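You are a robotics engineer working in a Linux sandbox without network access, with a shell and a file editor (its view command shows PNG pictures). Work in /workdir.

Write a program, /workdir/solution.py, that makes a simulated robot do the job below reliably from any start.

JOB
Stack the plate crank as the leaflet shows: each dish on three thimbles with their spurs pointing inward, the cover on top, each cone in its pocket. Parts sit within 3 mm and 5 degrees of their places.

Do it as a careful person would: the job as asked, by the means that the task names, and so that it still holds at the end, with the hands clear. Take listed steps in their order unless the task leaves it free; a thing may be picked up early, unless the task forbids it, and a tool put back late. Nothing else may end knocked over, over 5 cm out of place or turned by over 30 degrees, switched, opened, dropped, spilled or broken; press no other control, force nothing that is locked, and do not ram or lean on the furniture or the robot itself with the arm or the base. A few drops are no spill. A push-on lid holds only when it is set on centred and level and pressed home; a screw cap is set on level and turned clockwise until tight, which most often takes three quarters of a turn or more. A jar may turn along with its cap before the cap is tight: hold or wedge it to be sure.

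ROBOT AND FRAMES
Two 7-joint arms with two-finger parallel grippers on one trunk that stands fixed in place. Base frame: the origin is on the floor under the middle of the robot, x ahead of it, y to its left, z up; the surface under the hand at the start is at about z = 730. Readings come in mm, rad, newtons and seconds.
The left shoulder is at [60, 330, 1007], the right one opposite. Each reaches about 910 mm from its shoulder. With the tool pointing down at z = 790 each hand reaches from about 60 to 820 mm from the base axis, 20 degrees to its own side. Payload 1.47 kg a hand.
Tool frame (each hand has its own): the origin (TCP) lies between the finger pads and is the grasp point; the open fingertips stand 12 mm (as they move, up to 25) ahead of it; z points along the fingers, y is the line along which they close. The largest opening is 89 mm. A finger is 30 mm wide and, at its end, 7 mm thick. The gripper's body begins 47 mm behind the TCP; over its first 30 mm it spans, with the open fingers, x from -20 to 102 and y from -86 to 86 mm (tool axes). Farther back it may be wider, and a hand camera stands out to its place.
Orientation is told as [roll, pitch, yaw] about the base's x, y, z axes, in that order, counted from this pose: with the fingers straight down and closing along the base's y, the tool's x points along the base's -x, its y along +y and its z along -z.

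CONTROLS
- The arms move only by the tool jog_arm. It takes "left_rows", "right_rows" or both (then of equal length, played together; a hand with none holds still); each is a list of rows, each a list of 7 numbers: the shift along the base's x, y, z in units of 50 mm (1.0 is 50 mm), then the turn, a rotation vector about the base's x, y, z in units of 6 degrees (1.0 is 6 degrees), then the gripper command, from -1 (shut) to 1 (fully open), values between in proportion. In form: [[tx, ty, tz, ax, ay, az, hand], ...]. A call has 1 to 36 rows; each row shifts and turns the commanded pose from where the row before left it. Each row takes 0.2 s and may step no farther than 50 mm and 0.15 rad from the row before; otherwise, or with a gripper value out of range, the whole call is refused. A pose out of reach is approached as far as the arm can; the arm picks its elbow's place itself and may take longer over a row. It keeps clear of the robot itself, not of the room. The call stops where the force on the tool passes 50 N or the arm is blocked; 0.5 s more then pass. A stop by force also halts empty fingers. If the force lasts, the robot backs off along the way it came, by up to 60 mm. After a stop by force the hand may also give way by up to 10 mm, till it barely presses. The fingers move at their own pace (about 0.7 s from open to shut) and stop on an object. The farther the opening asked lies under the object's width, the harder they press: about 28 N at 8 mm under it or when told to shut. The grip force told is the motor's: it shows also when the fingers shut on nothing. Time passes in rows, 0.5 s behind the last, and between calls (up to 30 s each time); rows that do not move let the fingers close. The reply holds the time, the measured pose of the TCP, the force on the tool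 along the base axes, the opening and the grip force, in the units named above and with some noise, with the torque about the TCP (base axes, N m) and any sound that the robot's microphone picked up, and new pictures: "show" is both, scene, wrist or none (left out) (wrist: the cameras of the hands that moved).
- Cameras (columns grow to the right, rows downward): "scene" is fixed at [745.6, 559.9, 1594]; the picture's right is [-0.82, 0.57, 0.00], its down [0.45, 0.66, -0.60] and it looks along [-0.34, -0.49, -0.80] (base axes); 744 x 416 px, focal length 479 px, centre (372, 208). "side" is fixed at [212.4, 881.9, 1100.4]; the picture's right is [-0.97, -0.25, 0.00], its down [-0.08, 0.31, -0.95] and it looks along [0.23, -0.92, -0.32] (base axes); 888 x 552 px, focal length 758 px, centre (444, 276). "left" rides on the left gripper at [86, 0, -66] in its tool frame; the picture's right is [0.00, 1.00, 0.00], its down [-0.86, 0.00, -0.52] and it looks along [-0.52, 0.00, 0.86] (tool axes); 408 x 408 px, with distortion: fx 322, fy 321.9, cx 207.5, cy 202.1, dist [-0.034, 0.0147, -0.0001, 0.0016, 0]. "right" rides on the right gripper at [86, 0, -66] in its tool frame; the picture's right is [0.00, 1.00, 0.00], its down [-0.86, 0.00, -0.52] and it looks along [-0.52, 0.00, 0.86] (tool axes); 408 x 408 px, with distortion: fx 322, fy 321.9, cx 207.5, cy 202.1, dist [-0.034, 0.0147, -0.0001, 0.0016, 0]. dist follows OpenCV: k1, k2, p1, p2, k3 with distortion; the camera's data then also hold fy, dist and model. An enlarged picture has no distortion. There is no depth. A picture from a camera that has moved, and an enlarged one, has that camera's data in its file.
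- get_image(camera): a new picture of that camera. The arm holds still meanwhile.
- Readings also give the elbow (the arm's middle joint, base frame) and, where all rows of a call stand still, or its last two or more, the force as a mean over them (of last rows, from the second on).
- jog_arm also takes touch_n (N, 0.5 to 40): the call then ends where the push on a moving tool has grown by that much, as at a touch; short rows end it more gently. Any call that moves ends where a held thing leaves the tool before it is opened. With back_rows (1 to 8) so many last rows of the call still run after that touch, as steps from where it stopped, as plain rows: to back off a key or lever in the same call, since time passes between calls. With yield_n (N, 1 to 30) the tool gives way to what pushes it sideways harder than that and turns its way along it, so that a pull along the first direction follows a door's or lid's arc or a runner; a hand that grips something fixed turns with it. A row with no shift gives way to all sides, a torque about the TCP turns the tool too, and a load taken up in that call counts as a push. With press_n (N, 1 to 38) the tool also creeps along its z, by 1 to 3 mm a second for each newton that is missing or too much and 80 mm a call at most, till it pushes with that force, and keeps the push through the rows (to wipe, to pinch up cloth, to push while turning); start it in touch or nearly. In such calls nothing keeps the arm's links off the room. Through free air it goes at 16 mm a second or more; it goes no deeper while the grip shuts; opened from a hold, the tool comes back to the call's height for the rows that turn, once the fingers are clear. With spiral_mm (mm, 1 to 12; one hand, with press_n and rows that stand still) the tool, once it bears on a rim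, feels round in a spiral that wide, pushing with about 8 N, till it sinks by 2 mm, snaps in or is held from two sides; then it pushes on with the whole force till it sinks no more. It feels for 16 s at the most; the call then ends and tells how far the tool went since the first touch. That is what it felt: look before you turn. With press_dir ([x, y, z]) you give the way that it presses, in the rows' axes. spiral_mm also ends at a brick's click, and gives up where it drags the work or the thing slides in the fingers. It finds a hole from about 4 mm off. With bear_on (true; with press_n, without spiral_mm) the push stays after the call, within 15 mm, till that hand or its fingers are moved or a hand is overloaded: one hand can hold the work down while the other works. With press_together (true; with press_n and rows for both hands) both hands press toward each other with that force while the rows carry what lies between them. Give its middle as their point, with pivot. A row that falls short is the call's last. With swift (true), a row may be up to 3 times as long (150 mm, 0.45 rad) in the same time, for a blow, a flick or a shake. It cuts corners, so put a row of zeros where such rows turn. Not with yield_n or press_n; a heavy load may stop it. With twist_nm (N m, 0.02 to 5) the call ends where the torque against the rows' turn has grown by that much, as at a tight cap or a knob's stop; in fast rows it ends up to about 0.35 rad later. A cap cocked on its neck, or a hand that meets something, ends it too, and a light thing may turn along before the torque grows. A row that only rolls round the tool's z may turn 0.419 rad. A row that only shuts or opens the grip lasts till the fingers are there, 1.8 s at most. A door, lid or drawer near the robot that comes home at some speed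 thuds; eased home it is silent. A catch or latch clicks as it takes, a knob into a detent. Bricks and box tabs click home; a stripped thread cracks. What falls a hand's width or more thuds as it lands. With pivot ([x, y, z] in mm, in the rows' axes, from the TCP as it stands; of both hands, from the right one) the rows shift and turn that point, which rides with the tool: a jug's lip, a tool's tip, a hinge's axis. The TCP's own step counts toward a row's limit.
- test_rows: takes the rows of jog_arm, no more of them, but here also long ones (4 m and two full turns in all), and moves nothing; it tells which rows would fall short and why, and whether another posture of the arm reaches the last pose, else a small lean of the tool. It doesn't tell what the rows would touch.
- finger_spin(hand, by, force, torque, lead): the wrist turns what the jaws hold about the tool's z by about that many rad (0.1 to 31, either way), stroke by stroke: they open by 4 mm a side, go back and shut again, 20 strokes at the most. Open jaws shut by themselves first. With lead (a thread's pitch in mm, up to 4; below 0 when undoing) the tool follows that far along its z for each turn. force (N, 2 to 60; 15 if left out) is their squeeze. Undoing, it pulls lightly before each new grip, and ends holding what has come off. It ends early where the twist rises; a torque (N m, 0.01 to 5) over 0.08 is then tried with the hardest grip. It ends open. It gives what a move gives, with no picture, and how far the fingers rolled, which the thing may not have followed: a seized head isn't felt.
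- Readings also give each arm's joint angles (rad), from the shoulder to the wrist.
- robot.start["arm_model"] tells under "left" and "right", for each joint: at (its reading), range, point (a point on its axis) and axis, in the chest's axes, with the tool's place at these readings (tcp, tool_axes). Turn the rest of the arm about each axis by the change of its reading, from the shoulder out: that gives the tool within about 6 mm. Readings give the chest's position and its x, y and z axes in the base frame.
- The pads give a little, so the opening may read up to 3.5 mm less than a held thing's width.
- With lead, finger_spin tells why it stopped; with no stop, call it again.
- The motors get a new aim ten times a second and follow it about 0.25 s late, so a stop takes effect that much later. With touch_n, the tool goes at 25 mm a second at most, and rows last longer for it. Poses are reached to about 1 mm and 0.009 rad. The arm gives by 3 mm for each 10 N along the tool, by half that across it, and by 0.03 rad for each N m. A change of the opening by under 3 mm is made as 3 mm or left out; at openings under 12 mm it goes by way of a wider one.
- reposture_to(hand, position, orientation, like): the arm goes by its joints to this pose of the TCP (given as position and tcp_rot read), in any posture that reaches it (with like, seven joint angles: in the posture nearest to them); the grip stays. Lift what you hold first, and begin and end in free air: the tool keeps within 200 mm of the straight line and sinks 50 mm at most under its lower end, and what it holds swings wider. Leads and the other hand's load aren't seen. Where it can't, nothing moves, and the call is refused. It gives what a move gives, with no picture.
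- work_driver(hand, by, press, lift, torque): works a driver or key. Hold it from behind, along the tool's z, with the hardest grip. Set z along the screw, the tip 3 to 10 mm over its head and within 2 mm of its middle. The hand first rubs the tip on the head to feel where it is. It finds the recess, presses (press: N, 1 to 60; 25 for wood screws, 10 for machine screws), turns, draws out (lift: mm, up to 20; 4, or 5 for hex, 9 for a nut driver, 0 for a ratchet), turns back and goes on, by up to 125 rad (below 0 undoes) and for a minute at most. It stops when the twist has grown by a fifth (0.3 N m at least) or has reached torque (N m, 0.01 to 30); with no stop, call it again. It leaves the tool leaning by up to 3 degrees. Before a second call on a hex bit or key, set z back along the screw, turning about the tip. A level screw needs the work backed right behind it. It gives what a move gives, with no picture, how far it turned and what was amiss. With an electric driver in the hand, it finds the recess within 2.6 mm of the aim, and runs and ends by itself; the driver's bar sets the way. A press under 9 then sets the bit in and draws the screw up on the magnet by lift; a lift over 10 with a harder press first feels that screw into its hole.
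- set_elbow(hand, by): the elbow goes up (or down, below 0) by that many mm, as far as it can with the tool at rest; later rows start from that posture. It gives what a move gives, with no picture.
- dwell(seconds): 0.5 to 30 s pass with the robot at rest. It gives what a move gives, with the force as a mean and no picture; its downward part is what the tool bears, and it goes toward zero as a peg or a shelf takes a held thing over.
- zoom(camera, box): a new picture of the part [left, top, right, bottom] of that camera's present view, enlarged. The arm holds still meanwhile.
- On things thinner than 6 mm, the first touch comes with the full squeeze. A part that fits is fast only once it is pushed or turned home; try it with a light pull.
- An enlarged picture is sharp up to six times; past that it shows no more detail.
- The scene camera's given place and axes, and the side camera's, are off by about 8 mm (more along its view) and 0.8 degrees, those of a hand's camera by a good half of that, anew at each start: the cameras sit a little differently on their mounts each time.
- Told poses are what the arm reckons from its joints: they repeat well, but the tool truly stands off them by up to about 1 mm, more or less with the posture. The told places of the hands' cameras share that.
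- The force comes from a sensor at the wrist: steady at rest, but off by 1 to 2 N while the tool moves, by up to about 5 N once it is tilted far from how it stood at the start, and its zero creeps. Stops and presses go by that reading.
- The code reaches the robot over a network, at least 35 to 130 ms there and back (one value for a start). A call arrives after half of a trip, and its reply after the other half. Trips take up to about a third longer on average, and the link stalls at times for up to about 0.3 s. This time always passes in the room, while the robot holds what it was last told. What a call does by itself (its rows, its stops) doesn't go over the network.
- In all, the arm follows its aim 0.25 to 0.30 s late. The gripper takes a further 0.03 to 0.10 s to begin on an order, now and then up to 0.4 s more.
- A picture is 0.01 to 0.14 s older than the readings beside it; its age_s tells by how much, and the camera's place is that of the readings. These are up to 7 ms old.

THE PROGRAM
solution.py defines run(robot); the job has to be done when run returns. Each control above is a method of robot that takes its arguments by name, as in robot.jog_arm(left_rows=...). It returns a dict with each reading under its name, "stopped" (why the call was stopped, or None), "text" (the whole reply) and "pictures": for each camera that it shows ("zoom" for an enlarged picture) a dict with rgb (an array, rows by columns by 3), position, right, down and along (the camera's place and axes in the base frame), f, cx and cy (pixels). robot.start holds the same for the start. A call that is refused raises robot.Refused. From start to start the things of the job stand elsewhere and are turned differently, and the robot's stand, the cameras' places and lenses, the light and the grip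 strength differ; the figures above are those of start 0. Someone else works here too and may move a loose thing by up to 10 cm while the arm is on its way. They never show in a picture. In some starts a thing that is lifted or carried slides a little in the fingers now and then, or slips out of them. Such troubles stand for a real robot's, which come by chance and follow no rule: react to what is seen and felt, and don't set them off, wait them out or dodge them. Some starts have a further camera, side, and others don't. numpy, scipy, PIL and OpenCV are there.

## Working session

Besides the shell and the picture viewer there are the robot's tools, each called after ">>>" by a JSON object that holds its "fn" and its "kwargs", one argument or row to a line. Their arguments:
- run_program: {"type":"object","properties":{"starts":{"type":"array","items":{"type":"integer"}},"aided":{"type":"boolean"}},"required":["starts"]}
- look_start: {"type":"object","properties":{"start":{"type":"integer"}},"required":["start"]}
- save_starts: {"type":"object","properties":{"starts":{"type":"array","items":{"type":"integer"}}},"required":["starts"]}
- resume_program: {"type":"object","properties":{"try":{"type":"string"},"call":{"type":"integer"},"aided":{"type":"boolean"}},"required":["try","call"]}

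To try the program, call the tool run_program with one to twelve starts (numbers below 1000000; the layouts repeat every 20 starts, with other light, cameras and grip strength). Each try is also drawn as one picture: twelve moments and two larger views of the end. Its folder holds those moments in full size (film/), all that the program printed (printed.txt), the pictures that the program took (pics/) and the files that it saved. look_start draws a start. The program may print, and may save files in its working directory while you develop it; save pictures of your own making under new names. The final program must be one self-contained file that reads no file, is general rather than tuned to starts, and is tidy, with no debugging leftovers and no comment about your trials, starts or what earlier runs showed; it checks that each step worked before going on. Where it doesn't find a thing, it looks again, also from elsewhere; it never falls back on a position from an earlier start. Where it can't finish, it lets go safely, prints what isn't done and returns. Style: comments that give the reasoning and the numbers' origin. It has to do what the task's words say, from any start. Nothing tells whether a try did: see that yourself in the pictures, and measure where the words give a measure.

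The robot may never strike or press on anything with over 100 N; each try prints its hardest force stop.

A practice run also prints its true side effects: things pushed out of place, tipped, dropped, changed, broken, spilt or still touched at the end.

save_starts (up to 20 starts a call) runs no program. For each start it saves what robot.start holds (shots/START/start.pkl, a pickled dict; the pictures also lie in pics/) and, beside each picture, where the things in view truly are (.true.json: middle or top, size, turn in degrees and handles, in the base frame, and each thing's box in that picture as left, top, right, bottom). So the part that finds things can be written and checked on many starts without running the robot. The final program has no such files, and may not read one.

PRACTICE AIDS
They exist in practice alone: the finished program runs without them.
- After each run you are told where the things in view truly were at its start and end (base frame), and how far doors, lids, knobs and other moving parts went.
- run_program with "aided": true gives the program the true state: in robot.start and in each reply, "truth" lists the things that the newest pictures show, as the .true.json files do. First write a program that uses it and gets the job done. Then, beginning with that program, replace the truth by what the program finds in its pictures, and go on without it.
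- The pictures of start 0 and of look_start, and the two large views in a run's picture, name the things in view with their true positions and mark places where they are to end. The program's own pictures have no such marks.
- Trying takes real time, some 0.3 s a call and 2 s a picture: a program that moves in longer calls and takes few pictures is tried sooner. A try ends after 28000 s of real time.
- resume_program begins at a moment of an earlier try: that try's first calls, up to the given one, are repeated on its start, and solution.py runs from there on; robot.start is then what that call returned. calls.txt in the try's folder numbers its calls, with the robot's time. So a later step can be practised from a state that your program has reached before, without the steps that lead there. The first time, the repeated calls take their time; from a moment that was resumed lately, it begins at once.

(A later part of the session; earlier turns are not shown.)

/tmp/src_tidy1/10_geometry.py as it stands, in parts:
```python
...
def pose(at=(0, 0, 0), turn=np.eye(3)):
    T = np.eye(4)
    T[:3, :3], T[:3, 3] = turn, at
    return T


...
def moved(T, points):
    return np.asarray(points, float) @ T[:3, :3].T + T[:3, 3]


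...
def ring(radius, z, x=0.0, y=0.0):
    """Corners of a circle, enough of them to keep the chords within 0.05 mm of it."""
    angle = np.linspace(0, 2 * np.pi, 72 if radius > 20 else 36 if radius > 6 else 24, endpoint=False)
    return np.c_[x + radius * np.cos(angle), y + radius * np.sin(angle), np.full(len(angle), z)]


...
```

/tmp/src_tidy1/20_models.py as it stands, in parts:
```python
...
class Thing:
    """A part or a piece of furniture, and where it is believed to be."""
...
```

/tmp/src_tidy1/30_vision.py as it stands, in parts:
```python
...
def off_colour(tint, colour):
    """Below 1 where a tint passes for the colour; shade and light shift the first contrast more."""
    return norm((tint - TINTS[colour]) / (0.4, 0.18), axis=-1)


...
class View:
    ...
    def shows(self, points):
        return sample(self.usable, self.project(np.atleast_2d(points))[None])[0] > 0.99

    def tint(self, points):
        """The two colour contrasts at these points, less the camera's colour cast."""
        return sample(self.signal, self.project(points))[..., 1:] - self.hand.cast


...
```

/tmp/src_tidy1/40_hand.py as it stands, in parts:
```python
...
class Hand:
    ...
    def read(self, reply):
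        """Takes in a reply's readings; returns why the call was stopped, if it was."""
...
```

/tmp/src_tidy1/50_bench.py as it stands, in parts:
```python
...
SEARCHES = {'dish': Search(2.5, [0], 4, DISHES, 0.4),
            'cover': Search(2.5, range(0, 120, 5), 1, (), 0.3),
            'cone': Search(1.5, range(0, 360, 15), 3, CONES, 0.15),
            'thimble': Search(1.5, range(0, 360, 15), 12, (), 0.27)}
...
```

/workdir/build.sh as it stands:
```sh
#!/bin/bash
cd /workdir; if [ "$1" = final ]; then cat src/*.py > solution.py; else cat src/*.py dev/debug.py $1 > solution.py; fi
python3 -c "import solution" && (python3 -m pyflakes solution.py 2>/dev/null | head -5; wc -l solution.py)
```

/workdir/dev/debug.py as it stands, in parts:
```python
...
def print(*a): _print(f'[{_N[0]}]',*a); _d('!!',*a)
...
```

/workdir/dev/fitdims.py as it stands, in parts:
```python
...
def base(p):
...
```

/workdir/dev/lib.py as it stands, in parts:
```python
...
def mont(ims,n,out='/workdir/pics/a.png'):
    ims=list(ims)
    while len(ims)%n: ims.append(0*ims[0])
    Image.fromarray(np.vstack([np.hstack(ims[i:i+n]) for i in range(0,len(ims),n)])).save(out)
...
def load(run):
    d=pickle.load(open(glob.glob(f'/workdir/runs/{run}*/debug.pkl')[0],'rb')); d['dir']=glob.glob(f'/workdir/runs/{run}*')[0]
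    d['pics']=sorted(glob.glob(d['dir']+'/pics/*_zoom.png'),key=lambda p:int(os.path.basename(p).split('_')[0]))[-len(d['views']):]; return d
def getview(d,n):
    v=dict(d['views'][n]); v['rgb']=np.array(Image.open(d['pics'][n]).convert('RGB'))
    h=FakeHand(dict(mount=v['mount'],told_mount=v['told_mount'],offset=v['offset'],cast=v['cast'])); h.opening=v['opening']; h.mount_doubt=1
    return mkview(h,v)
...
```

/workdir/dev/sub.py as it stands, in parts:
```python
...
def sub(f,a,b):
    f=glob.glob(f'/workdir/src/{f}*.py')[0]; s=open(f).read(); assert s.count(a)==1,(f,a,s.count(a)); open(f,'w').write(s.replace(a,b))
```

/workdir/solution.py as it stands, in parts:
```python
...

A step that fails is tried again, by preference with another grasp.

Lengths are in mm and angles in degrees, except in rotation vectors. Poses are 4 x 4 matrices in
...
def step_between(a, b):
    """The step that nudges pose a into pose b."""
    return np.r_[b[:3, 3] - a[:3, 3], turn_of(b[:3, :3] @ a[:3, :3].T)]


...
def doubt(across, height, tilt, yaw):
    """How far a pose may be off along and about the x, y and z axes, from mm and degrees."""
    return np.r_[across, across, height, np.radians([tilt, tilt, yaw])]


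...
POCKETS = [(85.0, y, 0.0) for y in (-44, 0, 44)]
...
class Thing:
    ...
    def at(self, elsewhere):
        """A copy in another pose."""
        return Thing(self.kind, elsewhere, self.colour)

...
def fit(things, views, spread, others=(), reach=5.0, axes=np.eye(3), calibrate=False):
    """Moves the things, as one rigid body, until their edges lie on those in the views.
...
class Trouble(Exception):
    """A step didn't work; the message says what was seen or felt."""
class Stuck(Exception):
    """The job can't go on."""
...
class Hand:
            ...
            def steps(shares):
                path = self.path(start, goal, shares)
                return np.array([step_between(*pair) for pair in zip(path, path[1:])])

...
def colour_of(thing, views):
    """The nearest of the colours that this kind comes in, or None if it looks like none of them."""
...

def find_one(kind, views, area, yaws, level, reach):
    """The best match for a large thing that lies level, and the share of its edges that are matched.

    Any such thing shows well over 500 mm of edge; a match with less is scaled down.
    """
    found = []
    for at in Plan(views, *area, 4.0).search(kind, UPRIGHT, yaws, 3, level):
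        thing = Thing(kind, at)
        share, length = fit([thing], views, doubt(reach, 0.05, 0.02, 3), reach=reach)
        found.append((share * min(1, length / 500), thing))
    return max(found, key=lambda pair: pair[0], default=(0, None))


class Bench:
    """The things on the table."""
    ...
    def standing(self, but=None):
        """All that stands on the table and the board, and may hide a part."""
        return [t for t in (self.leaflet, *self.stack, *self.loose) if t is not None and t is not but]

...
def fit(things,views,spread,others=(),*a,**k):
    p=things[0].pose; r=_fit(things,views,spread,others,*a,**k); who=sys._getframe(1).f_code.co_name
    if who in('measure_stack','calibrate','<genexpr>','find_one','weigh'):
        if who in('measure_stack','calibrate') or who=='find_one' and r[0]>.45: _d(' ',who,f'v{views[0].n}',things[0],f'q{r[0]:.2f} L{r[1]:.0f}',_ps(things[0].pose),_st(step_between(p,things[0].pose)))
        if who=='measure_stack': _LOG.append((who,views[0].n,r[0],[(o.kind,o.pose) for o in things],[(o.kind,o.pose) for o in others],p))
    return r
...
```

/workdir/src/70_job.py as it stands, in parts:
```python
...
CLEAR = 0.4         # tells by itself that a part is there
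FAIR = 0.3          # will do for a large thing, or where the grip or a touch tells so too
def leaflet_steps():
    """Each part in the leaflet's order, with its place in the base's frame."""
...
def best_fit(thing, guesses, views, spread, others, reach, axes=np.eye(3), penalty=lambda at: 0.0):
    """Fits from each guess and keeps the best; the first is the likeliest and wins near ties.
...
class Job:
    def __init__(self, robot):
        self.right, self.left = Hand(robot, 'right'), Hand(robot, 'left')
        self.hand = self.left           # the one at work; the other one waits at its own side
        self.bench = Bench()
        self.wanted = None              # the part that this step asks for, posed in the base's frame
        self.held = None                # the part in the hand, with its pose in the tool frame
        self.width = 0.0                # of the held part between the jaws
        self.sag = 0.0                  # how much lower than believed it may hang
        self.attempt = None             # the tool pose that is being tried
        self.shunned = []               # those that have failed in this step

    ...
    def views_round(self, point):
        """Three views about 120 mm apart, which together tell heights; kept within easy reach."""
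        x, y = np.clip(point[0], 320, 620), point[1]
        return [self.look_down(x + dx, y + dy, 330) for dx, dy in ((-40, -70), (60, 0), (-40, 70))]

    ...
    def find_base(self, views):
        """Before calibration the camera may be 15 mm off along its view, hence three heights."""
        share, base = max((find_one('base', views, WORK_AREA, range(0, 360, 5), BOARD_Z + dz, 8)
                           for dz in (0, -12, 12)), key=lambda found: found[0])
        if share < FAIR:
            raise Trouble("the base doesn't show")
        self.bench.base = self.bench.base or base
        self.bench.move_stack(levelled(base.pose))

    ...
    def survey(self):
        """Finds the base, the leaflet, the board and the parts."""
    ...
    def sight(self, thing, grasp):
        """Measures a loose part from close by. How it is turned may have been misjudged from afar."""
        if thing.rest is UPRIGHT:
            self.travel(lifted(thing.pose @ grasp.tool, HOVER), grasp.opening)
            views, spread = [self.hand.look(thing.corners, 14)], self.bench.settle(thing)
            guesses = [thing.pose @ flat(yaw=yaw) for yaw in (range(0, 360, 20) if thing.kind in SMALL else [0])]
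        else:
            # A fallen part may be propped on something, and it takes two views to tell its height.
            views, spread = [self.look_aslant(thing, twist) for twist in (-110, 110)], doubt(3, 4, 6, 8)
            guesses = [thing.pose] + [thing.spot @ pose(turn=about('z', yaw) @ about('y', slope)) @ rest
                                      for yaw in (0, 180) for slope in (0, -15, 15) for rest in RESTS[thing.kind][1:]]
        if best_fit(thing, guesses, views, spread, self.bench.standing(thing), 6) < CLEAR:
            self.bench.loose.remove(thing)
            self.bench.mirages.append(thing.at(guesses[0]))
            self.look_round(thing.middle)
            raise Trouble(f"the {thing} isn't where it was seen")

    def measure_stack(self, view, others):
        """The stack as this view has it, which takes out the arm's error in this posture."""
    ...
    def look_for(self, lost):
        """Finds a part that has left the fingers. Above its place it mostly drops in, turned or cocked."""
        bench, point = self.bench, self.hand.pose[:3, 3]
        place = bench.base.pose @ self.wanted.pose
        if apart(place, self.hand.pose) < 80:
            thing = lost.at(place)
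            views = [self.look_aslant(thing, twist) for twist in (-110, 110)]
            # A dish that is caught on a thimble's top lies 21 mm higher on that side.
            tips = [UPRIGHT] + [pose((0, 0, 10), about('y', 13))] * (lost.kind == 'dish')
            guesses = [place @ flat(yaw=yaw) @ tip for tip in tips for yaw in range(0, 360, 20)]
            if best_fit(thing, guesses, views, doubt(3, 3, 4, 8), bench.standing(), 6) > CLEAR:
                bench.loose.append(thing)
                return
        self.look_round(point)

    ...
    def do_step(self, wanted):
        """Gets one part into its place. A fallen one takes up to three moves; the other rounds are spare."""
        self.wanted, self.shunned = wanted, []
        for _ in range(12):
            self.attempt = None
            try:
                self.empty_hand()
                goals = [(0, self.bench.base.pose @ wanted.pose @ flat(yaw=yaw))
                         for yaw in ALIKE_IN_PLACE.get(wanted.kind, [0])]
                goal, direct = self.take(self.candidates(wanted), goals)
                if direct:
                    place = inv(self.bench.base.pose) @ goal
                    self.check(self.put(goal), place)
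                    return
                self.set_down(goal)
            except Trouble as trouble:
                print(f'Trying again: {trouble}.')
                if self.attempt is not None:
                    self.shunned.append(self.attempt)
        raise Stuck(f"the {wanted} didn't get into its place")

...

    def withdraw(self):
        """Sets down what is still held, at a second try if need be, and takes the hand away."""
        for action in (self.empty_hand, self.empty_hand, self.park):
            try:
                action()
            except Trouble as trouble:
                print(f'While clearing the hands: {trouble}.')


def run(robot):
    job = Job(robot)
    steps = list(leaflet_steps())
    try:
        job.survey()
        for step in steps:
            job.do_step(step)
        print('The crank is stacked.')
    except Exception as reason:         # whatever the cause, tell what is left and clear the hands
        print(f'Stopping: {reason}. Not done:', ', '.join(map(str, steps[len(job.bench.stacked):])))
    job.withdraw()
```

>>> {"fn": "run_program", "kwargs": {
  "starts": [72,73,74,75],
  "aided": true
}}

```text
start 72: the program ran to its end; ended at 786 s after 500 calls; force stops 0; side effects: none; picture: runs/031_start72/film.png
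truly, at the start (base frame, mm): crank base middle [336.0, -126.0, 754.0], turned -4.0 degrees; kiln thimble middle [276.0, -296.0, 761.0], turned 95.0 degrees; kiln thimble middle [354.0, -305.0, 761.0], turned -53.0 degrees; kiln thimble middle [447.0, -353.0, 761.0], turned 65.0 degrees; glazed dish middle [292.0, 251.0, 750.0], turned -92.0 degrees; kiln thimble middle [276.0, -369.0, 761.0], turned 106.0 degrees; kiln thimble middle [351.0, -373.0, 761.0], turned -92.0 degrees; kiln thimble middle [463.0, -254.0, 761.0], turned 96.0 degrees; glazed dish middle [543.0, 0.0, 750.0], turned 71.0 degrees; kiln thimble middle [234.0, -441.0, 761.0], turned 12.0 degrees; kiln thimble middle [383.0, -458.0, 761.0], turned 48.0 degrees; kiln thimble middle [462.0, -445.0, 761.0], turned 72.0 degrees; glazed dish middle [334.0, 55.0, 750.0], turned 89.0 degrees; kiln thimble middle [297.0, -527.0, 761.0], turned 49.0 degrees; kiln thimble middle [483.0, -534.0, 761.0], turned 3.0 degrees; kiln thimble middle [562.0, -400.0, 761.0], turned -88.0 degrees
truly, at the end (base frame, mm): crank base middle [336.0, -126.0, 754.0], turned -4.0 degrees; kiln thimble middle [378.0, -139.0, 777.0], turned 57.0 degrees; kiln thimble middle [293.0, -134.0, 777.0], turned -63.0 degrees; kiln thimble middle [294.0, -134.0, 807.0], turned -64.0 degrees; glazed dish middle [337.0, -111.0, 775.0], turned -127.0 degrees; kiln thimble middle [378.0, -139.0, 807.0], turned 56.0 degrees; kiln thimble middle [341.0, -64.0, 807.0], turned 176.0 degrees; kiln thimble middle [341.0, -63.0, 777.0], turned 177.0 degrees; glazed dish middle [337.0, -112.0, 805.0], turned 9.0 degrees; kiln thimble middle [294.0, -134.0, 867.0], turned -65.0 degrees; kiln thimble middle [378.0, -139.0, 837.0], turned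 56.0 degrees; kiln thimble middle [294.0, -134.0, 837.0], turned -64.0 degrees; glazed dish middle [338.0, -112.0, 835.0], turned 85.0 degrees; kiln thimble middle [378.0, -139.0, 867.0], turned 55.0 degrees; kiln thimble middle [340.0, -63.0, 867.0], turned 175.0 degrees; kiln thimble middle [341.0, -63.0, 837.0], turned 177.0 degrees
[87] Trying again: the thimble isn't where it was seen.
[397] PROBE cover absent [np.float64(0.32), np.float64(0.16), np.float64(0.15)] 
[397] PROBE orange cone absent [np.float64(0.43), np.float64(0.45), np.float64(0.36)] [None, None, None]
[397] PROBE yellow cone absent [np.float64(0.38), np.float64(0.45), np.float64(0.41)] [None, None, None]
[397] PROBE purple cone absent [np.float64(0.32), np.float64(0.54), np.float64(0.37)] [None, None, None]
[450] PROBE cover present [np.float64(0.75), np.float64(0.66), np.float64(0.7)] 
[450] PROBE orange cone present [np.float64(0.47), np.float64(0.38), np.float64(0.42)] ['orange', 'orange', 'orange']
[450] PROBE yellow cone absent [np.float64(0.4), np.float64(0.46), np.float64(0.41)] [None, None, None]
[450] PROBE purple cone absent [np.float64(0.3), np.float64(0.56), np.float64(0.35)] [None, None, None]
[497] PROBE cover present [np.float64(0.76), np.float64(0.67), np.float64(0.71)] 
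[497] PROBE orange cone present [np.float64(0.41), np.float64(0.33), np.float64(0.43)] ['orange', 'orange', 'orange']
[497] PROBE yellow cone present [np.float64(0.4), np.float64(0.35), np.float64(0.4)] ['yellow', 'yellow', 'yellow']
[497] PROBE purple cone present [np.float64(0.41), np.float64(0.34), np.float64(0.5)] ['purple', 'purple', 'purple']
[497] The crank is stacked.

start 73: the program ran to its end; ended at 786 s after 487 calls; force stops 0; side effects: none; picture: runs/031_start73/film.png
truly, at the start (base frame, mm): crank base middle [366.0, -135.0, 754.0], turned -90.0 degrees; kiln thimble middle [255.0, -262.0, 761.0], turned 1.0 degrees; kiln thimble middle [339.0, -262.0, 761.0], turned -149.0 degrees; kiln thimble middle [487.0, -146.0, 761.0], turned 178.0 degrees; glazed dish middle [260.0, 266.0, 750.0], turned -134.0 degrees; kiln thimble middle [276.0, -369.0, 761.0], turned 106.0 degrees; kiln thimble middle [433.0, -316.0, 761.0], turned 166.0 degrees; kiln thimble middle [303.0, -317.0, 761.0], turned -52.0 degrees; glazed dish middle [539.0, 40.0, 750.0], turned -111.0 degrees; kiln thimble middle [248.0, -438.0, 761.0], turned 128.0 degrees; kiln thimble middle [534.0, -445.0, 761.0], turned -27.0 degrees; kiln thimble middle [521.0, -523.0, 761.0], turned -173.0 degrees; glazed dish middle [293.0, 30.0, 750.0], turned -62.0 degrees; kiln thimble middle [245.0, -539.0, 761.0], turned 78.0 degrees; kiln thimble middle [312.0, -525.0, 761.0], turned -126.0 degrees; kiln thimble middle [389.0, -469.0, 761.0], turned -109.0 degrees
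truly, at the end (base frame, mm): crank base middle [366.0, -135.0, 754.0], turned -90.0 degrees; kiln thimble middle [356.0, -177.0, 807.0], turned -31.0 degrees; kiln thimble middle [430.0, -135.0, 777.0], turned 90.0 degrees; kiln thimble middle [357.0, -178.0, 777.0], turned -30.0 degrees; glazed dish middle [381.0, -135.0, 775.0], turned 105.0 degrees; kiln thimble middle [356.0, -92.0, 807.0], turned -150.0 degrees; kiln thimble middle [357.0, -92.0, 777.0], turned -150.0 degrees; kiln thimble middle [430.0, -134.0, 807.0], turned 90.0 degrees; glazed dish middle [380.0, -135.0, 805.0], turned -128.0 degrees; kiln thimble middle [356.0, -177.0, 837.0], turned -30.0 degrees; kiln thimble middle [357.0, -92.0, 837.0], turned -150.0 degrees; kiln thimble middle [430.0, -134.0, 867.0], turned 89.0 degrees; glazed dish middle [381.0, -135.0, 835.0], turned 10.0 degrees; kiln thimble middle [357.0, -92.0, 867.0], turned -150.0 degrees; kiln thimble middle [356.0, -177.0, 867.0], turned -30.0 degrees; kiln thimble middle [430.0, -134.0, 837.0], turned 90.0 degrees
[382] PROBE cover absent [np.float64(0.15), np.float64(0.22), np.float64(0.14)] 
[382] PROBE orange cone absent [np.float64(0.41), np.float64(0.36), np.float64(0.49)] [None, None, None]
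[382] PROBE yellow cone absent [np.float64(0.51), np.float64(0.37), np.float64(0.37)] [None, None, None]
[382] PROBE purple cone absent [np.float64(0.54), np.float64(0.42), np.float64(0.28)] [None, None, None]
[434] PROBE cover present [np.float64(0.76), np.float64(0.77), np.float64(0.73)] 
[434] PROBE orange cone present [np.float64(0.54), np.float64(0.48), np.float64(0.47)] ['orange', 'orange', 'orange']
[434] PROBE yellow cone absent [np.float64(0.54), np.float64(0.37), np.float64(0.35)] [None, None, None]
[434] PROBE purple cone absent [np.float64(0.54), np.float64(0.44), np.float64(0.3)] [None, None, None]
[484] PROBE cover present [np.float64(0.75), np.float64(0.77), np.float64(0.72)] 
[484] PROBE orange cone present [np.float64(0.5), np.float64(0.45), np.float64(0.49)] ['orange', 'orange', 'orange']
[484] PROBE yellow cone present [np.float64(0.44), np.float64(0.44), np.float64(0.54)] ['yellow', 'yellow', 'yellow']
[484] PROBE purple cone present [np.float64(0.57), np.float64(0.58), np.float64(0.5)] ['purple', 'purple', 'purple']
[484] The crank is stacked.

start 74: the program ran to its end; ended at 725 s after 469 calls; force stops 0; side effects: none; picture: runs/031_start74/film.png
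truly, at the start (base frame, mm): crank base middle [417.0, -35.0, 754.0], turned -90.0 degrees; kiln thimble middle [296.0, -151.0, 761.0], turned 172.0 degrees; kiln thimble middle [403.0, -201.0, 761.0], turned 132.0 degrees; kiln thimble middle [520.0, -203.0, 761.0], turned -40.0 degrees; glazed dish middle [340.0, 285.0, 750.0], turned -90.0 degrees; kiln thimble middle [372.0, -277.0, 761.0], turned -25.0 degrees; kiln thimble middle [512.0, -154.0, 761.0], turned -82.0 degrees; kiln thimble middle [478.0, -273.0, 761.0], turned 130.0 degrees; glazed dish middle [366.0, 152.0, 750.0], turned 52.0 degrees; kiln thimble middle [328.0, -395.0, 761.0], turned -40.0 degrees; kiln thimble middle [613.0, -371.0, 761.0], turned 12.0 degrees; kiln thimble middle [417.0, -354.0, 761.0], turned -36.0 degrees; glazed dish middle [591.0, 79.0, 750.0], turned 95.0 degrees; kiln thimble middle [469.0, -412.0, 761.0], turned 56.0 degrees; kiln thimble middle [409.0, -430.0, 761.0], turned -36.0 degrees; kiln thimble middle [555.0, -367.0, 761.0], turned 95.0 degrees
truly, at the end (base frame, mm): crank base middle [416.0, -35.0, 754.0], turned -90.0 degrees; kiln thimble middle [407.0, 8.0, 777.0], turned -151.0 degrees; kiln thimble middle [480.0, -35.0, 777.0], turned 90.0 degrees; kiln thimble middle [407.0, -78.0, 807.0], turned -30.0 degrees; glazed dish middle [431.0, -35.0, 775.0], turned -31.0 degrees; kiln thimble middle [407.0, 9.0, 807.0], turned -150.0 degrees; kiln thimble middle [406.0, -78.0, 777.0], turned -30.0 degrees; kiln thimble middle [480.0, -34.0, 807.0], turned 90.0 degrees; glazed dish middle [431.0, -34.0, 805.0], turned 24.0 degrees; kiln thimble middle [407.0, 8.0, 837.0], turned -150.0 degrees; kiln thimble middle [480.0, -34.0, 867.0], turned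 89.0 degrees; kiln thimble middle [407.0, -78.0, 837.0], turned -30.0 degrees; glazed dish middle [431.0, -34.0, 835.0], turned 171.0 degrees; kiln thimble middle [407.0, -77.0, 867.0], turned -30.0 degrees; kiln thimble middle [407.0, 8.0, 867.0], turned -150.0 degrees; kiln thimble middle [480.0, -34.0, 837.0], turned 91.0 degrees
[375] PROBE cover absent [np.float64(0.15), np.float64(0.14), np.float64(0.16)] 
[375] PROBE orange cone absent [np.float64(0.4), np.float64(0.41), np.float64(0.45)] [None, None, None]
[375] PROBE yellow cone absent [np.float64(0.49), np.float64(0.39), np.float64(0.33)] [None, None, None]
[375] PROBE purple cone absent [np.float64(0.51), np.float64(0.47), np.float64(0.3)] [None, None, None]
[421] PROBE cover present [np.float64(0.75), np.float64(0.74), np.float64(0.71)] 
[421] PROBE orange cone present [np.float64(0.48), np.float64(0.37), np.float64(0.55)] ['orange', 'orange', 'orange']
[421] PROBE yellow cone absent [np.float64(0.47), np.float64(0.44), np.float64(0.35)] [None, None, None]
[421] PROBE purple cone absent [np.float64(0.52), np.float64(0.45), np.float64(0.31)] [None, None, None]
[467] PROBE cover present [np.float64(0.74), np.float64(0.74), np.float64(0.7)] 
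[467] PROBE orange cone present [np.float64(0.5), np.float64(0.37), np.float64(0.53)] ['orange', 'orange', 'orange']
[467] PROBE yellow cone present [np.float64(0.39), np.float64(0.39), np.float64(0.49)] ['yellow', 'yellow', 'yellow']
[467] PROBE purple cone present [np.float64(0.44), np.float64(0.42), np.float64(0.49)] ['purple', 'purple', 'purple']
[467] The crank is stacked.

start 75: the program ran to its end; ended at 836 s after 519 calls; force stops 0; side effects: none; picture: runs/031_start75/film.png
truly, at the start (base frame, mm): crank base middle [467.0, -85.0, 754.0], turned -90.0 degrees; kiln thimble middle [352.0, -216.0, 761.0], turned -161.0 degrees; kiln thimble middle [491.0, -212.0, 761.0], turned 167.0 degrees; kiln thimble middle [561.0, -256.0, 761.0], turned 127.0 degrees; glazed dish middle [354.0, 234.0, 750.0], turned 82.0 degrees; kiln thimble middle [424.0, -206.0, 761.0], turned 90.0 degrees; kiln thimble middle [455.0, -324.0, 761.0], turned 143.0 degrees; kiln thimble middle [512.0, -327.0, 761.0], turned -50.0 degrees; glazed dish middle [515.0, 105.0, 750.0], turned -90.0 degrees; kiln thimble middle [508.0, -398.0, 761.0], turned -173.0 degrees; kiln thimble middle [582.0, -350.0, 761.0], turned 144.0 degrees; kiln thimble middle [643.0, -428.0, 761.0], turned -110.0 degrees; glazed dish middle [406.0, 97.0, 750.0], turned -89.0 degrees; kiln thimble middle [370.0, -452.0, 761.0], turned -167.0 degrees; kiln thimble middle [431.0, -478.0, 761.0], turned -9.0 degrees; kiln thimble middle [446.0, -422.0, 761.0], turned -3.0 degrees
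truly, at the end (base frame, mm): crank base middle [467.0, -85.0, 754.0], turned -90.0 degrees; kiln thimble middle [457.0, -43.0, 777.0], turned -150.0 degrees; kiln thimble middle [457.0, -127.0, 777.0], turned -30.0 degrees; kiln thimble middle [457.0, -127.0, 807.0], turned -30.0 degrees; glazed dish middle [481.0, -85.0, 775.0], turned -40.0 degrees; kiln thimble middle [530.0, -85.0, 777.0], turned 90.0 degrees; kiln thimble middle [531.0, -86.0, 807.0], turned 91.0 degrees; kiln thimble middle [457.0, -43.0, 807.0], turned -150.0 degrees; glazed dish middle [481.0, -85.0, 805.0], turned -89.0 degrees; kiln thimble middle [530.0, -85.0, 837.0], turned 89.0 degrees; kiln thimble middle [456.0, -127.0, 837.0], turned -29.0 degrees; kiln thimble middle [457.0, -127.0, 867.0], turned -28.0 degrees; glazed dish middle [481.0, -85.0, 835.0], turned -135.0 degrees; kiln thimble middle [530.0, -85.0, 867.0], turned 89.0 degrees; kiln thimble middle [457.0, -43.0, 867.0], turned -150.0 degrees; kiln thimble middle [458.0, -43.0, 837.0], turned -150.0 degrees
[402] PROBE cover absent [np.float64(0.16), np.float64(0.17), np.float64(0.16)] 
[402] PROBE orange cone absent [np.float64(0.38), np.float64(0.4), np.float64(0.42)] [None, None, None]
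[402] PROBE yellow cone absent [np.float64(0.47), np.float64(0.45), np.float64(0.33)] [None, None, None]
[402] PROBE purple cone absent [np.float64(0.52), np.float64(0.47), np.float64(0.3)] [None, None, None]
[450] PROBE cover present [np.float64(0.75), np.float64(0.75), np.float64(0.71)] 
[450] PROBE orange cone present [np.float64(0.46), np.float64(0.42), np.float64(0.55)] ['orange', 'orange', 'orange']
[450] PROBE yellow cone absent [np.float64(0.49), np.float64(0.43), np.float64(0.34)] [None, None, None]
[450] PROBE purple cone absent [np.float64(0.5), np.float64(0.48), np.float64(0.29)] [None, None, None]
[516] PROBE cover present [np.float64(0.76), np.float64(0.74), np.float64(0.71)] 
[516] PROBE orange cone present [np.float64(0.48), np.float64(0.4), np.float64(0.54)] ['orange', 'orange', 'orange']
[516] PROBE yellow cone present [np.float64(0.41), np.float64(0.37), np.float64(0.54)] ['yellow', 'yellow', 'yellow']
[516] PROBE purple cone present [np.float64(0.41), np.float64(0.52), np.float64(0.47)] ['purple', 'purple', 'purple']
[516] The crank is stacked.
```

```bash
cd /workdir && cat dev/lib.py && ls runs/*/debug.pkl | wc -l && ls runs/*/debug.pkl | tail -70 | tr '\n' ' '
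```

```text
import glob,pickle,json,sys,time,os
from PIL import Image
for _f in sorted(glob.glob('/workdir/src/*.py')): exec(compile(open(_f).read(),_f,'exec'))
def truth(s):
    t=json.load(open(glob.glob(f'/workdir/shots/{s%20}/pics/*scene.true.json')[0])); t=t if isinstance(t,list) else t.get('things',t)
    out=[]
    for o in t:
        c=np.array(o['centre']); a=o['yaw']+90
        if 'base' in o['name']: out.append(Thing('base',flat(c[0],c[1],742,a-180)@pose((-14.5,0,0))))
        elif 'thimble' in o['name']: out.append(Thing('thimble',flat(c[0],c[1],742,a)@pose((-9,0,0))))
        else: out.append(Thing('dish',flat(c[0],c[1],742,0)))
    return out
def overlay(view,things,sc=1.0,label='',others=()):
    im=cv2.resize(view.rgb,None,fx=sc,fy=sc,interpolation=cv2.INTER_CUBIC if sc>=1 else cv2.INTER_AREA)
    m=cv2.resize(view.usable,im.shape[1::-1])>.5; im[cv2.morphologyEx(m.astype(np.uint8),cv2.MORPH_GRADIENT,np.ones((2,2)))>0]=(255,0,255)
    if things:
        e=Edges(view,things,others,1.25)
        if e.count:
            for u,w in zip((view.project(e.points)+.5)*sc-.5,e.nearest(.5)[1]): cv2.circle(im,tuple(np.round(u*16).astype(int).tolist()),11,(0,255,255) if w>.3 else (255,0,0),-1,cv2.LINE_AA,4)
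    cv2.putText(im,label,(4,14),0,.45,(255,255,0),1); return im
def mont(ims,n,out='/workdir/pics/a.png'):
    ims=list(ims)
    while len(ims)%n: ims.append(0*ims[0])
    Image.fromarray(np.vstack([np.hstack(ims[i:i+n]) for i in range(0,len(ims),n)])).save(out)
def ps(T): return f'({T[0,3]:.1f},{T[1,3]:.1f},{T[2,3]:.1f}) yaw {yaw_of(T):.1f} tilt {tilt_of(T):.1f}'
class FakeHand:
    def __init__(s,d): s.__dict__.update(d); s.opening=89; s.mount_doubt=1.5; s.lens=dict(f=322); s.offset=np.array([0,0,d.get('rise',0)]) if 'offset' not in d else d['offset']; s.cast=d.get('cast',np.zeros(2))
def mkview(h,v):
    C=v['told_tool']@h.told_mount; h.pose=pose(h.offset)@v['told_tool']
    return View(h,dict(rgb=v['rgb'],f=v['f'],cx=v['centre'][0]+.5,cy=v['centre'][1]+.5,position=C[:3,3],right=C[:3,0],down=C[:3,1],along=C[:3,2]))
SURV=[22,23,24,26,27,30,31,32,34,37,38,39]
def survey(s):
    d=pickle.load(open(glob.glob(f'/workdir/runs/010_start{s}/survey.pkl')[0],'rb')); out={}
    off=d['right']['base'][:3,3]-d['left']['base'][:3,3]
    for side,n in (('right',6),('left',4)):
        h=FakeHand(d[side]['hand'])
        if side=='left':
            for v in d[side]['V']: v['told_tool']=pose(off)@v['told_tool']
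        V=[mkview(h,v) for v in d[side]['V']]; out[side]=V[:n]; out[side+'_cal']=V[n:n+4]; out[side+'_leaf']=V[-1]
    out['base']=Thing('base',d['right']['base']); out['all']=out['right']+out['left']; return out
def mosaic(views,z=750,xs=(180,850),ys=(-700,560)):
    X,Y=np.meshgrid(np.arange(xs[1],xs[0],-1.),np.arange(ys[1],ys[0],-1.),indexing='ij'); P=np.stack([X,Y,0*X+z],-1)
    best=np.full(X.shape,1e9); out=np.zeros(X.shape+(3,),np.uint8)
    for v in views:
        uv=v.project(P); d=np.where(sample(v.usable,uv)>.99,norm(P-v.camera[:3,3],axis=-1),1e10); m=d<best; out[m]=sample(v.rgb,uv)[m]; best[m]=d[m]
    return out
def load(run):
    d=pickle.load(open(glob.glob(f'/workdir/runs/{run}*/debug.pkl')[0],'rb')); d['dir']=glob.glob(f'/workdir/runs/{run}*')[0]
    d['pics']=sorted(glob.glob(d['dir']+'/pics/*_zoom.png'),key=lambda p:int(os.path.basename(p).split('_')[0]))[-len(d['views']):]; return d
def getview(d,n):
    v=dict(d['views'][n]); v['rgb']=np.array(Image.open(d['pics'][n]).convert('RGB'))
    h=FakeHand(dict(mount=v['mount'],told_mount=v['told_mount'],offset=v['offset'],cast=v['cast'])); h.opening=v['opening']; h.mount_doubt=1
    return mkview(h,v)
def show(run,ns,cols=3,size=600,raw=False):
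    d=load(run); ims=[]
    for n in ns:
        v=getview(d,n); L=[l for l in d['log'] if l[1]==n]; last={}
        for l in L: last[l[0]]=l
        things=[Thing(k,p) for l in last.values() for k,p in l[3]]
        sc=size/v.rgb.shape[0]
        if raw: ims.append(cv2.resize(v.rgb,(size,size),interpolation=cv2.INTER_AREA))
        ims.append(overlay(v,things,sc,f'v{n} '+' '.join(f'{k} {l[2]:.2f}' for k,l in last.items()))[:size,:size])
    mont(ims,cols)
if __name__=='__main__' and len(sys.argv)>2 and sys.argv[0].endswith('lib.py'):
    show(sys.argv[1],[int(a) for a in sys.argv[2].split(',')],*[int(a) for a in sys.argv[3:]])
60
runs/011_start1/debug.pkl runs/012_start1/debug.pkl runs/013_start1/debug.pkl runs/014_start1/debug.pkl runs/015_start1/debug.pkl runs/016_start1/debug.pkl runs/017_start1/debug.pkl runs/018_start1/debug.pkl runs/018_start2/debug.pkl runs/018_start3/debug.pkl runs/019_start42/debug.pkl runs/019_start44/debug.pkl runs/019_start46/debug.pkl runs/019_start47/debug.pkl runs/019_start51/debug.pkl runs/019_start58/debug.pkl runs/022_start5/debug.pkl runs/023_start40/debug.pkl runs/023_start43/debug.pkl runs/023_start50/debug.pkl runs/023_start52/debug.pkl runs/023_start64/debug.pkl runs/023_start66/debug.pkl runs/023_start67/debug.pkl runs/023_start78/debug.pkl runs/024_start41/debug.pkl runs/024_start45/debug.pkl runs/024_start48/debug.pkl runs/024_start49/debug.pkl runs/024_start53/debug.pkl runs/024_start54/debug.pkl runs/024_start55/debug.pkl runs/024_start56/debug.pkl runs/024_start57/debug.pkl runs/024_start59/debug.pkl runs/025_start28/debug.pkl runs/025_start8/debug.pkl runs/026_start60/debug.pkl runs/026_start61/debug.pkl runs/026_start62/debug.pkl runs/026_start63/debug.pkl runs/026_start65/debug.pkl runs/026_start68/debug.pkl runs/026_start69/debug.pkl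 runs/026_start70/debug.pkl runs/026_start88/debug.pkl runs/026_start89/debug.pkl runs/027_start0/debug.pkl runs/027_start3/debug.pkl runs/027_start7/debug.pkl runs/028_start0/debug.pkl runs/028_start3/debug.pkl runs/028_start7/debug.pkl runs/029_start0/debug.pkl runs/029_start3/debug.pkl runs/029_start8/debug.pkl runs/031_start72/debug.pkl runs/031_start73/debug.pkl runs/031_start74/debug.pkl runs/031_start75/debug.pkl 
```

```bash
cd /workdir && cat > /tmp/col.py <<'EOF'
exec(open('/workdir/dev/lib.py').read())
import collections
stat=collections.defaultdict(list)
for p in sorted(glob.glob('/workdir/runs/0[23]*/debug.pkl')):
    run=p.split('/')[-2]
    if run<'023': continue
    try: d=load(run)
    except Exception as e: print(run,e); continue
    for who,n,q,th,oth,_ in d['log']:
        k,P=th[0]
        if who in('check','sight','look_for') and k in('cone','dish'):
            v=getview(d,n); t=Thing(k,P)
            patch = moved(t.pose, ring(25, 5) if k == 'dish' else ring(3, 15))
            m=v.shows(patch)
            if m.any():
                med=np.median(v.tint(patch[None])[0][m],0); off={c:off_colour(med,c) for c in SEARCHES[k].colours}; c=min(off,key=off.get)
            else: c=None; off={None:9}; med=0
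            stat[who,k,c].append(off[c])
            if off[c]>1.0: print(run,who,n,k,round(q,2),c,round(off[c],2),m.sum(),np.round(med,2))
for k,v in stat.items(): print(k,len(v),np.round(np.percentile(v,[50,90,100]),2))
EOF
python3 /tmp/col.py
```

```text
024_start48 sight 100 cone 0.47 purple 1.76 24 [ 0.13 -0.06]
024_start55 sight 52 dish 0.05 white 1.32 65 [0.56 0.03]
027_start0 sight 78 cone 0.19 orange 2.22 24 [0.51 0.04]
027_start3 sight 82 cone 0.31 orange 1.98 24 [0.62 0.14]
029_start3 look_for 25 cone 0.35 purple 2.35 24 [0.3  0.03]
029_start3 sight 40 cone 0.31 purple 2.35 24 [0.39 0.01]
('sight', 'dish', 'blue') 42 [0.17 0.3  0.35]
('check', 'dish', 'blue') 38 [0.14 0.29 0.32]
('sight', 'dish', 'green') 39 [0.13 0.22 0.33]
('check', 'dish', 'green') 35 [0.12 0.26 0.31]
('sight', 'dish', 'pink') 32 [0.12 0.22 0.25]
('check', 'dish', 'pink') 32 [0.1  0.24 0.3 ]
('sight', 'dish', 'white') 33 [0.1  0.18 1.32]
('check', 'dish', 'white') 32 [0.11 0.25 0.36]
('sight', 'cone', 'orange') 50 [0.22 0.42 2.22]
('check', 'cone', 'orange') 35 [0.1  0.3  0.39]
('sight', 'cone', 'yellow') 53 [0.15 0.25 0.39]
('check', 'cone', 'yellow') 35 [0.13 0.28 0.4 ]
('sight', 'cone', 'purple') 69 [0.33 0.43 2.35]
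('check', 'cone', 'purple') 34 [0.2  0.33 0.43]
('look_for', 'dish', 'blue') 3 [0.12 0.16 0.17]
('look_for', 'dish', 'green') 3 [0.19 0.22 0.22]
('look_for', 'cone', 'orange') 3 [0.18 0.2  0.21]
('look_for', 'cone', 'purple') 1 [2.35 2.35 2.35]
```

```bash
cd /workdir && cp /tmp/src_tidy1/70_job.py src/70_job.py && python3 - <<'EOF'
exec(open('dev/sub.py').read())
sub('50', '''def find_one(kind''', '''def rightly_coloured(thing, views):
    """Edges alone can mislead: an empty pocket has much the same ones as a cone's foot."""
    return not thing.colour or colour_of(thing, views) == thing.colour


def find_one(kind''')
sub('70', '''        if best_fit(thing, guesses, views, spread, self.bench.standing(thing), 6) < CLEAR:
''', '''        share = best_fit(thing, guesses, views, spread, self.bench.standing(thing), 6)
        if share < CLEAR or not rightly_coloured(thing, views):
''')
sub('70', '''        if share < FAIR:
            raise Trouble(f"the {thing} doesn't show in its place")''', '''        if share < FAIR or not rightly_coloured(thing, [view]):
            raise Trouble(f"the {thing} doesn't show in its place")''')
sub('70', '''            if best_fit(thing, guesses, views, doubt(3, 3, 4, 8), bench.standing(), 6) > CLEAR:
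''', '''            share = best_fit(thing, guesses, views, doubt(3, 3, 4, 8), bench.standing(), 6)
            if share > CLEAR and rightly_coloured(thing, views):
''')
sub('70', '''        self.bench = Bench()
        self.wanted = None              # the part that this step asks for, posed in the base's frame
''', '''        self.bench = Bench()
        self.to_do = list(leaflet_steps())      # the first one is the step at hand
''')
sub('70', 'place = bench.base.pose @ self.wanted.pose', 'place = bench.base.pose @ self.to_do[0].pose')
sub('70', 'self.wanted, self.shunned = wanted, []', 'self.shunned = []')
sub('70', '''    def withdraw(self):''', '''    def undone_steps(self):
        """Looks the finished crank over from above its rack; returns the steps that need doing again.

        Only the cover and the cones are free to leave. Pegs and pockets hold them, so one that has
        been knocked is far from its place.
        """
        bench, views = self.bench, self.views_round(moved(self.bench.base.pose, POCKETS[1]))
        self.measure_stack(views[-1], [])

        def shows(thing):
            if thing.kind == 'cone':
                return rightly_coloured(thing, views)
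            return any(best_fit(thing.at(thing.pose), [thing.pose], [view], doubt(1.5, 1, 1, 1), (), 3) > CLEAR
                       for view in views)

        gone = [t for t in bench.stacked if t.kind in ('cover', 'cone') and not shows(t)]
        bench.stacked = [t for t in bench.stacked if t not in gone]
        return [t.at(inv(bench.base.pose) @ t.pose) for t in gone]

    def stack_up(self):
        """Does the steps in their order, until a last look finds nothing amiss."""
        for _ in range(3):
            while self.to_do:
                self.do_step(self.to_do[0])
                del self.to_do[0]
            try:
                self.to_do = self.undone_steps()
                if not self.to_do:
                    return
            except Trouble as trouble:
                print(f'Looking again: {trouble}.')
        raise Stuck("the finished crank doesn't show as it should")

    def withdraw(self):''')
sub('70', '''    steps = list(leaflet_steps())
    try:
        job.survey()
        for step in steps:
            job.do_step(step)
''', '''    try:
        job.survey()
        job.stack_up()
''')
sub('70', """', '.join(map(str, steps[len(job.bench.stacked):])))""", """', '.join(map(str, job.to_do)) or 'the last check')""")
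sub('00', '''A step that fails is tried again, by preference with another grasp.
''', '''A step that fails is tried again, by preference with another grasp. At the end, the finished crank
is looked over once more.
''')
EOF
grep -n "self.wanted" src/*.py; ./build.sh final; awk 'length>120' solution.py
cat > /tmp/ms.py <<'EOF'
exec(open('/workdir/dev/lib.py').read())
for s in (72,73,74,75):
    d=load(f'031_start{s}'); T=[Thing(k,p,c) for k,c,p in d['things'] if k not in('board','leaflet')]
    for n in (-3,-2,-1):
        v=getview(d,len(d['views'])+n)
        still,pushed=([t.at(t.pose) for t in T] for _ in range(2))
        q=fit(still,[v],doubt(1.2,.7,.05,.4),[],3); fit(pushed,[v],doubt(6,.7,.05,2),[],12); r=fit(pushed,[v],doubt(3,.7,.05,1.5),[],4)
        c=[t for t in T if t.kind=='cover'][0]
        print(s,n,len(T),np.round(q,2),np.round(r,2),step_between(T[0].pose,pushed[0].pose)[:3].round(1),round(best_fit(c.at(c.pose),[c.pose],[v],doubt(1.5,1,1,1),(),3),2))
    ims=[getview(d,len(d['views'])+n).rgb for n in (-3,-2,-1)]
    if s==72: A=[]
    A+=[cv2.resize(i,(520,520)) for i in ims]
mont(A[:6],3)
EOF
python3 /tmp/ms.py
```

```text
1770 solution.py
72 -3 21 [5.50000e-01 3.56231e+03] [5.60000e-01 3.56234e+03] [ 0.2 -0.1 -0.6] 0.76
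72 -2 21 [5.30000e-01 3.18161e+03] [5.30000e-01 3.18397e+03] [ 0.5 -0.8  0.1] 0.67
72 -1 21 [6.60000e-01 3.11855e+03] [6.70000e-01 3.10417e+03] [ 0.1 -0.1  0.7] 0.71
73 -3 21 [6.20000e-01 3.45759e+03] [6.20000e-01 3.44854e+03] [-0.1 -0.5  0.2] 0.75
73 -2 21 [6.40000e-01 2.67199e+03] [6.6000e-01 2.6661e+03] [-0.3  0.4 -0. ] 0.77
73 -1 21 [6.20000e-01 3.49741e+03] [6.20000e-01 3.50617e+03] [-1.   0.4 -0.2] 0.72
74 -3 21 [5.80000e-01 3.67045e+03] [5.80000e-01 3.66938e+03] [-0.3  0.   0.6] 0.74
74 -2 21 [6.30000e-01 2.80928e+03] [6.30000e-01 2.80957e+03] [-0.3 -0.3  0.1] 0.74
74 -1 21 [5.80000e-01 3.66972e+03] [5.80000e-01 3.65129e+03] [ 0.   0.7 -0.5] 0.7
75 -3 21 [6.00000e-01 3.64054e+03] [6.00000e-01 3.64291e+03] [ 0.9 -0.9 -0.2] 0.76
75 -2 21 [6.50000e-01 2.81571e+03] [6.50000e-01 2.81557e+03] [ 0.4 -0.2  0.1] 0.74
75 -1 21 [6.1000e-01 3.6276e+03] [6.10000e-01 3.62754e+03] [ 0.7 -0.1  0.4] 0.71
```

View /workdir/pics/a.png

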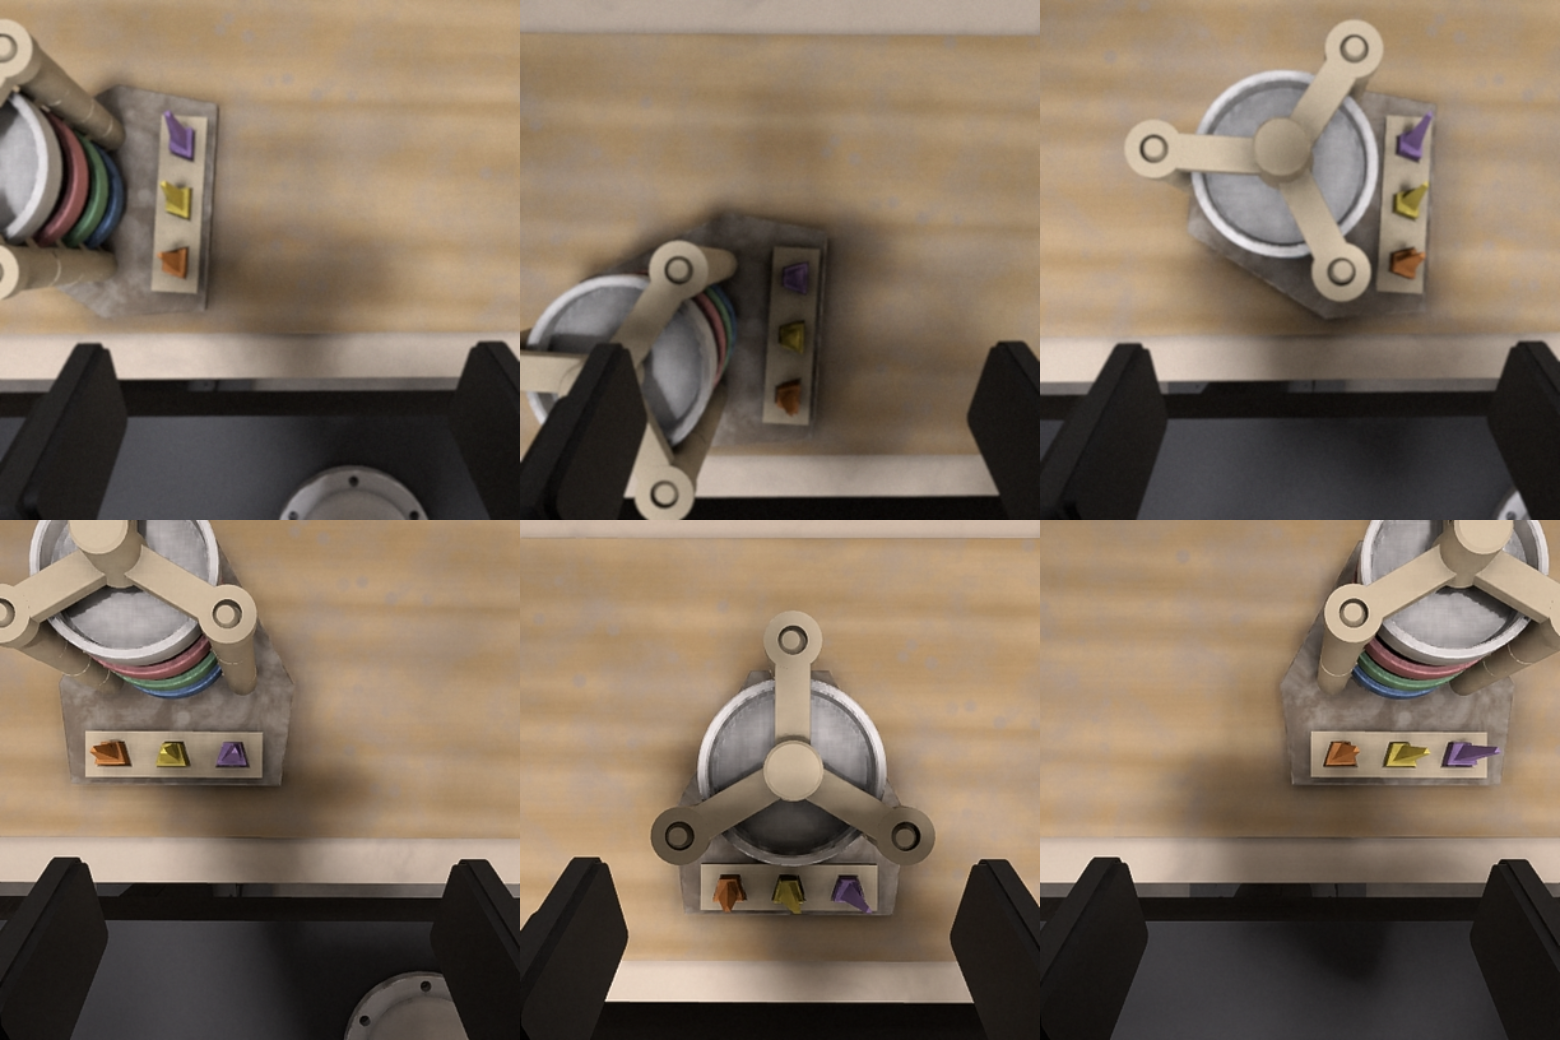

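```bash
cd /workdir && cat > /tmp/plan.py <<'EOF'

_ds=Job.do_step
_skip={'cover','yellow cone'}
def _do(job,w):
    if str(w) in _skip:
        _skip.discard(str(w)); b=job.bench
        b.loose=[t for t in b.loose if str(t)!=str(w)]; b.stacked.append(w.at(b.base.pose@w.pose)); print('pretended',w); return
    _ds(job,w)
Job.do_step=_do
EOF
./build.sh /tmp/plan.py
```

```text
1838 solution.py
```

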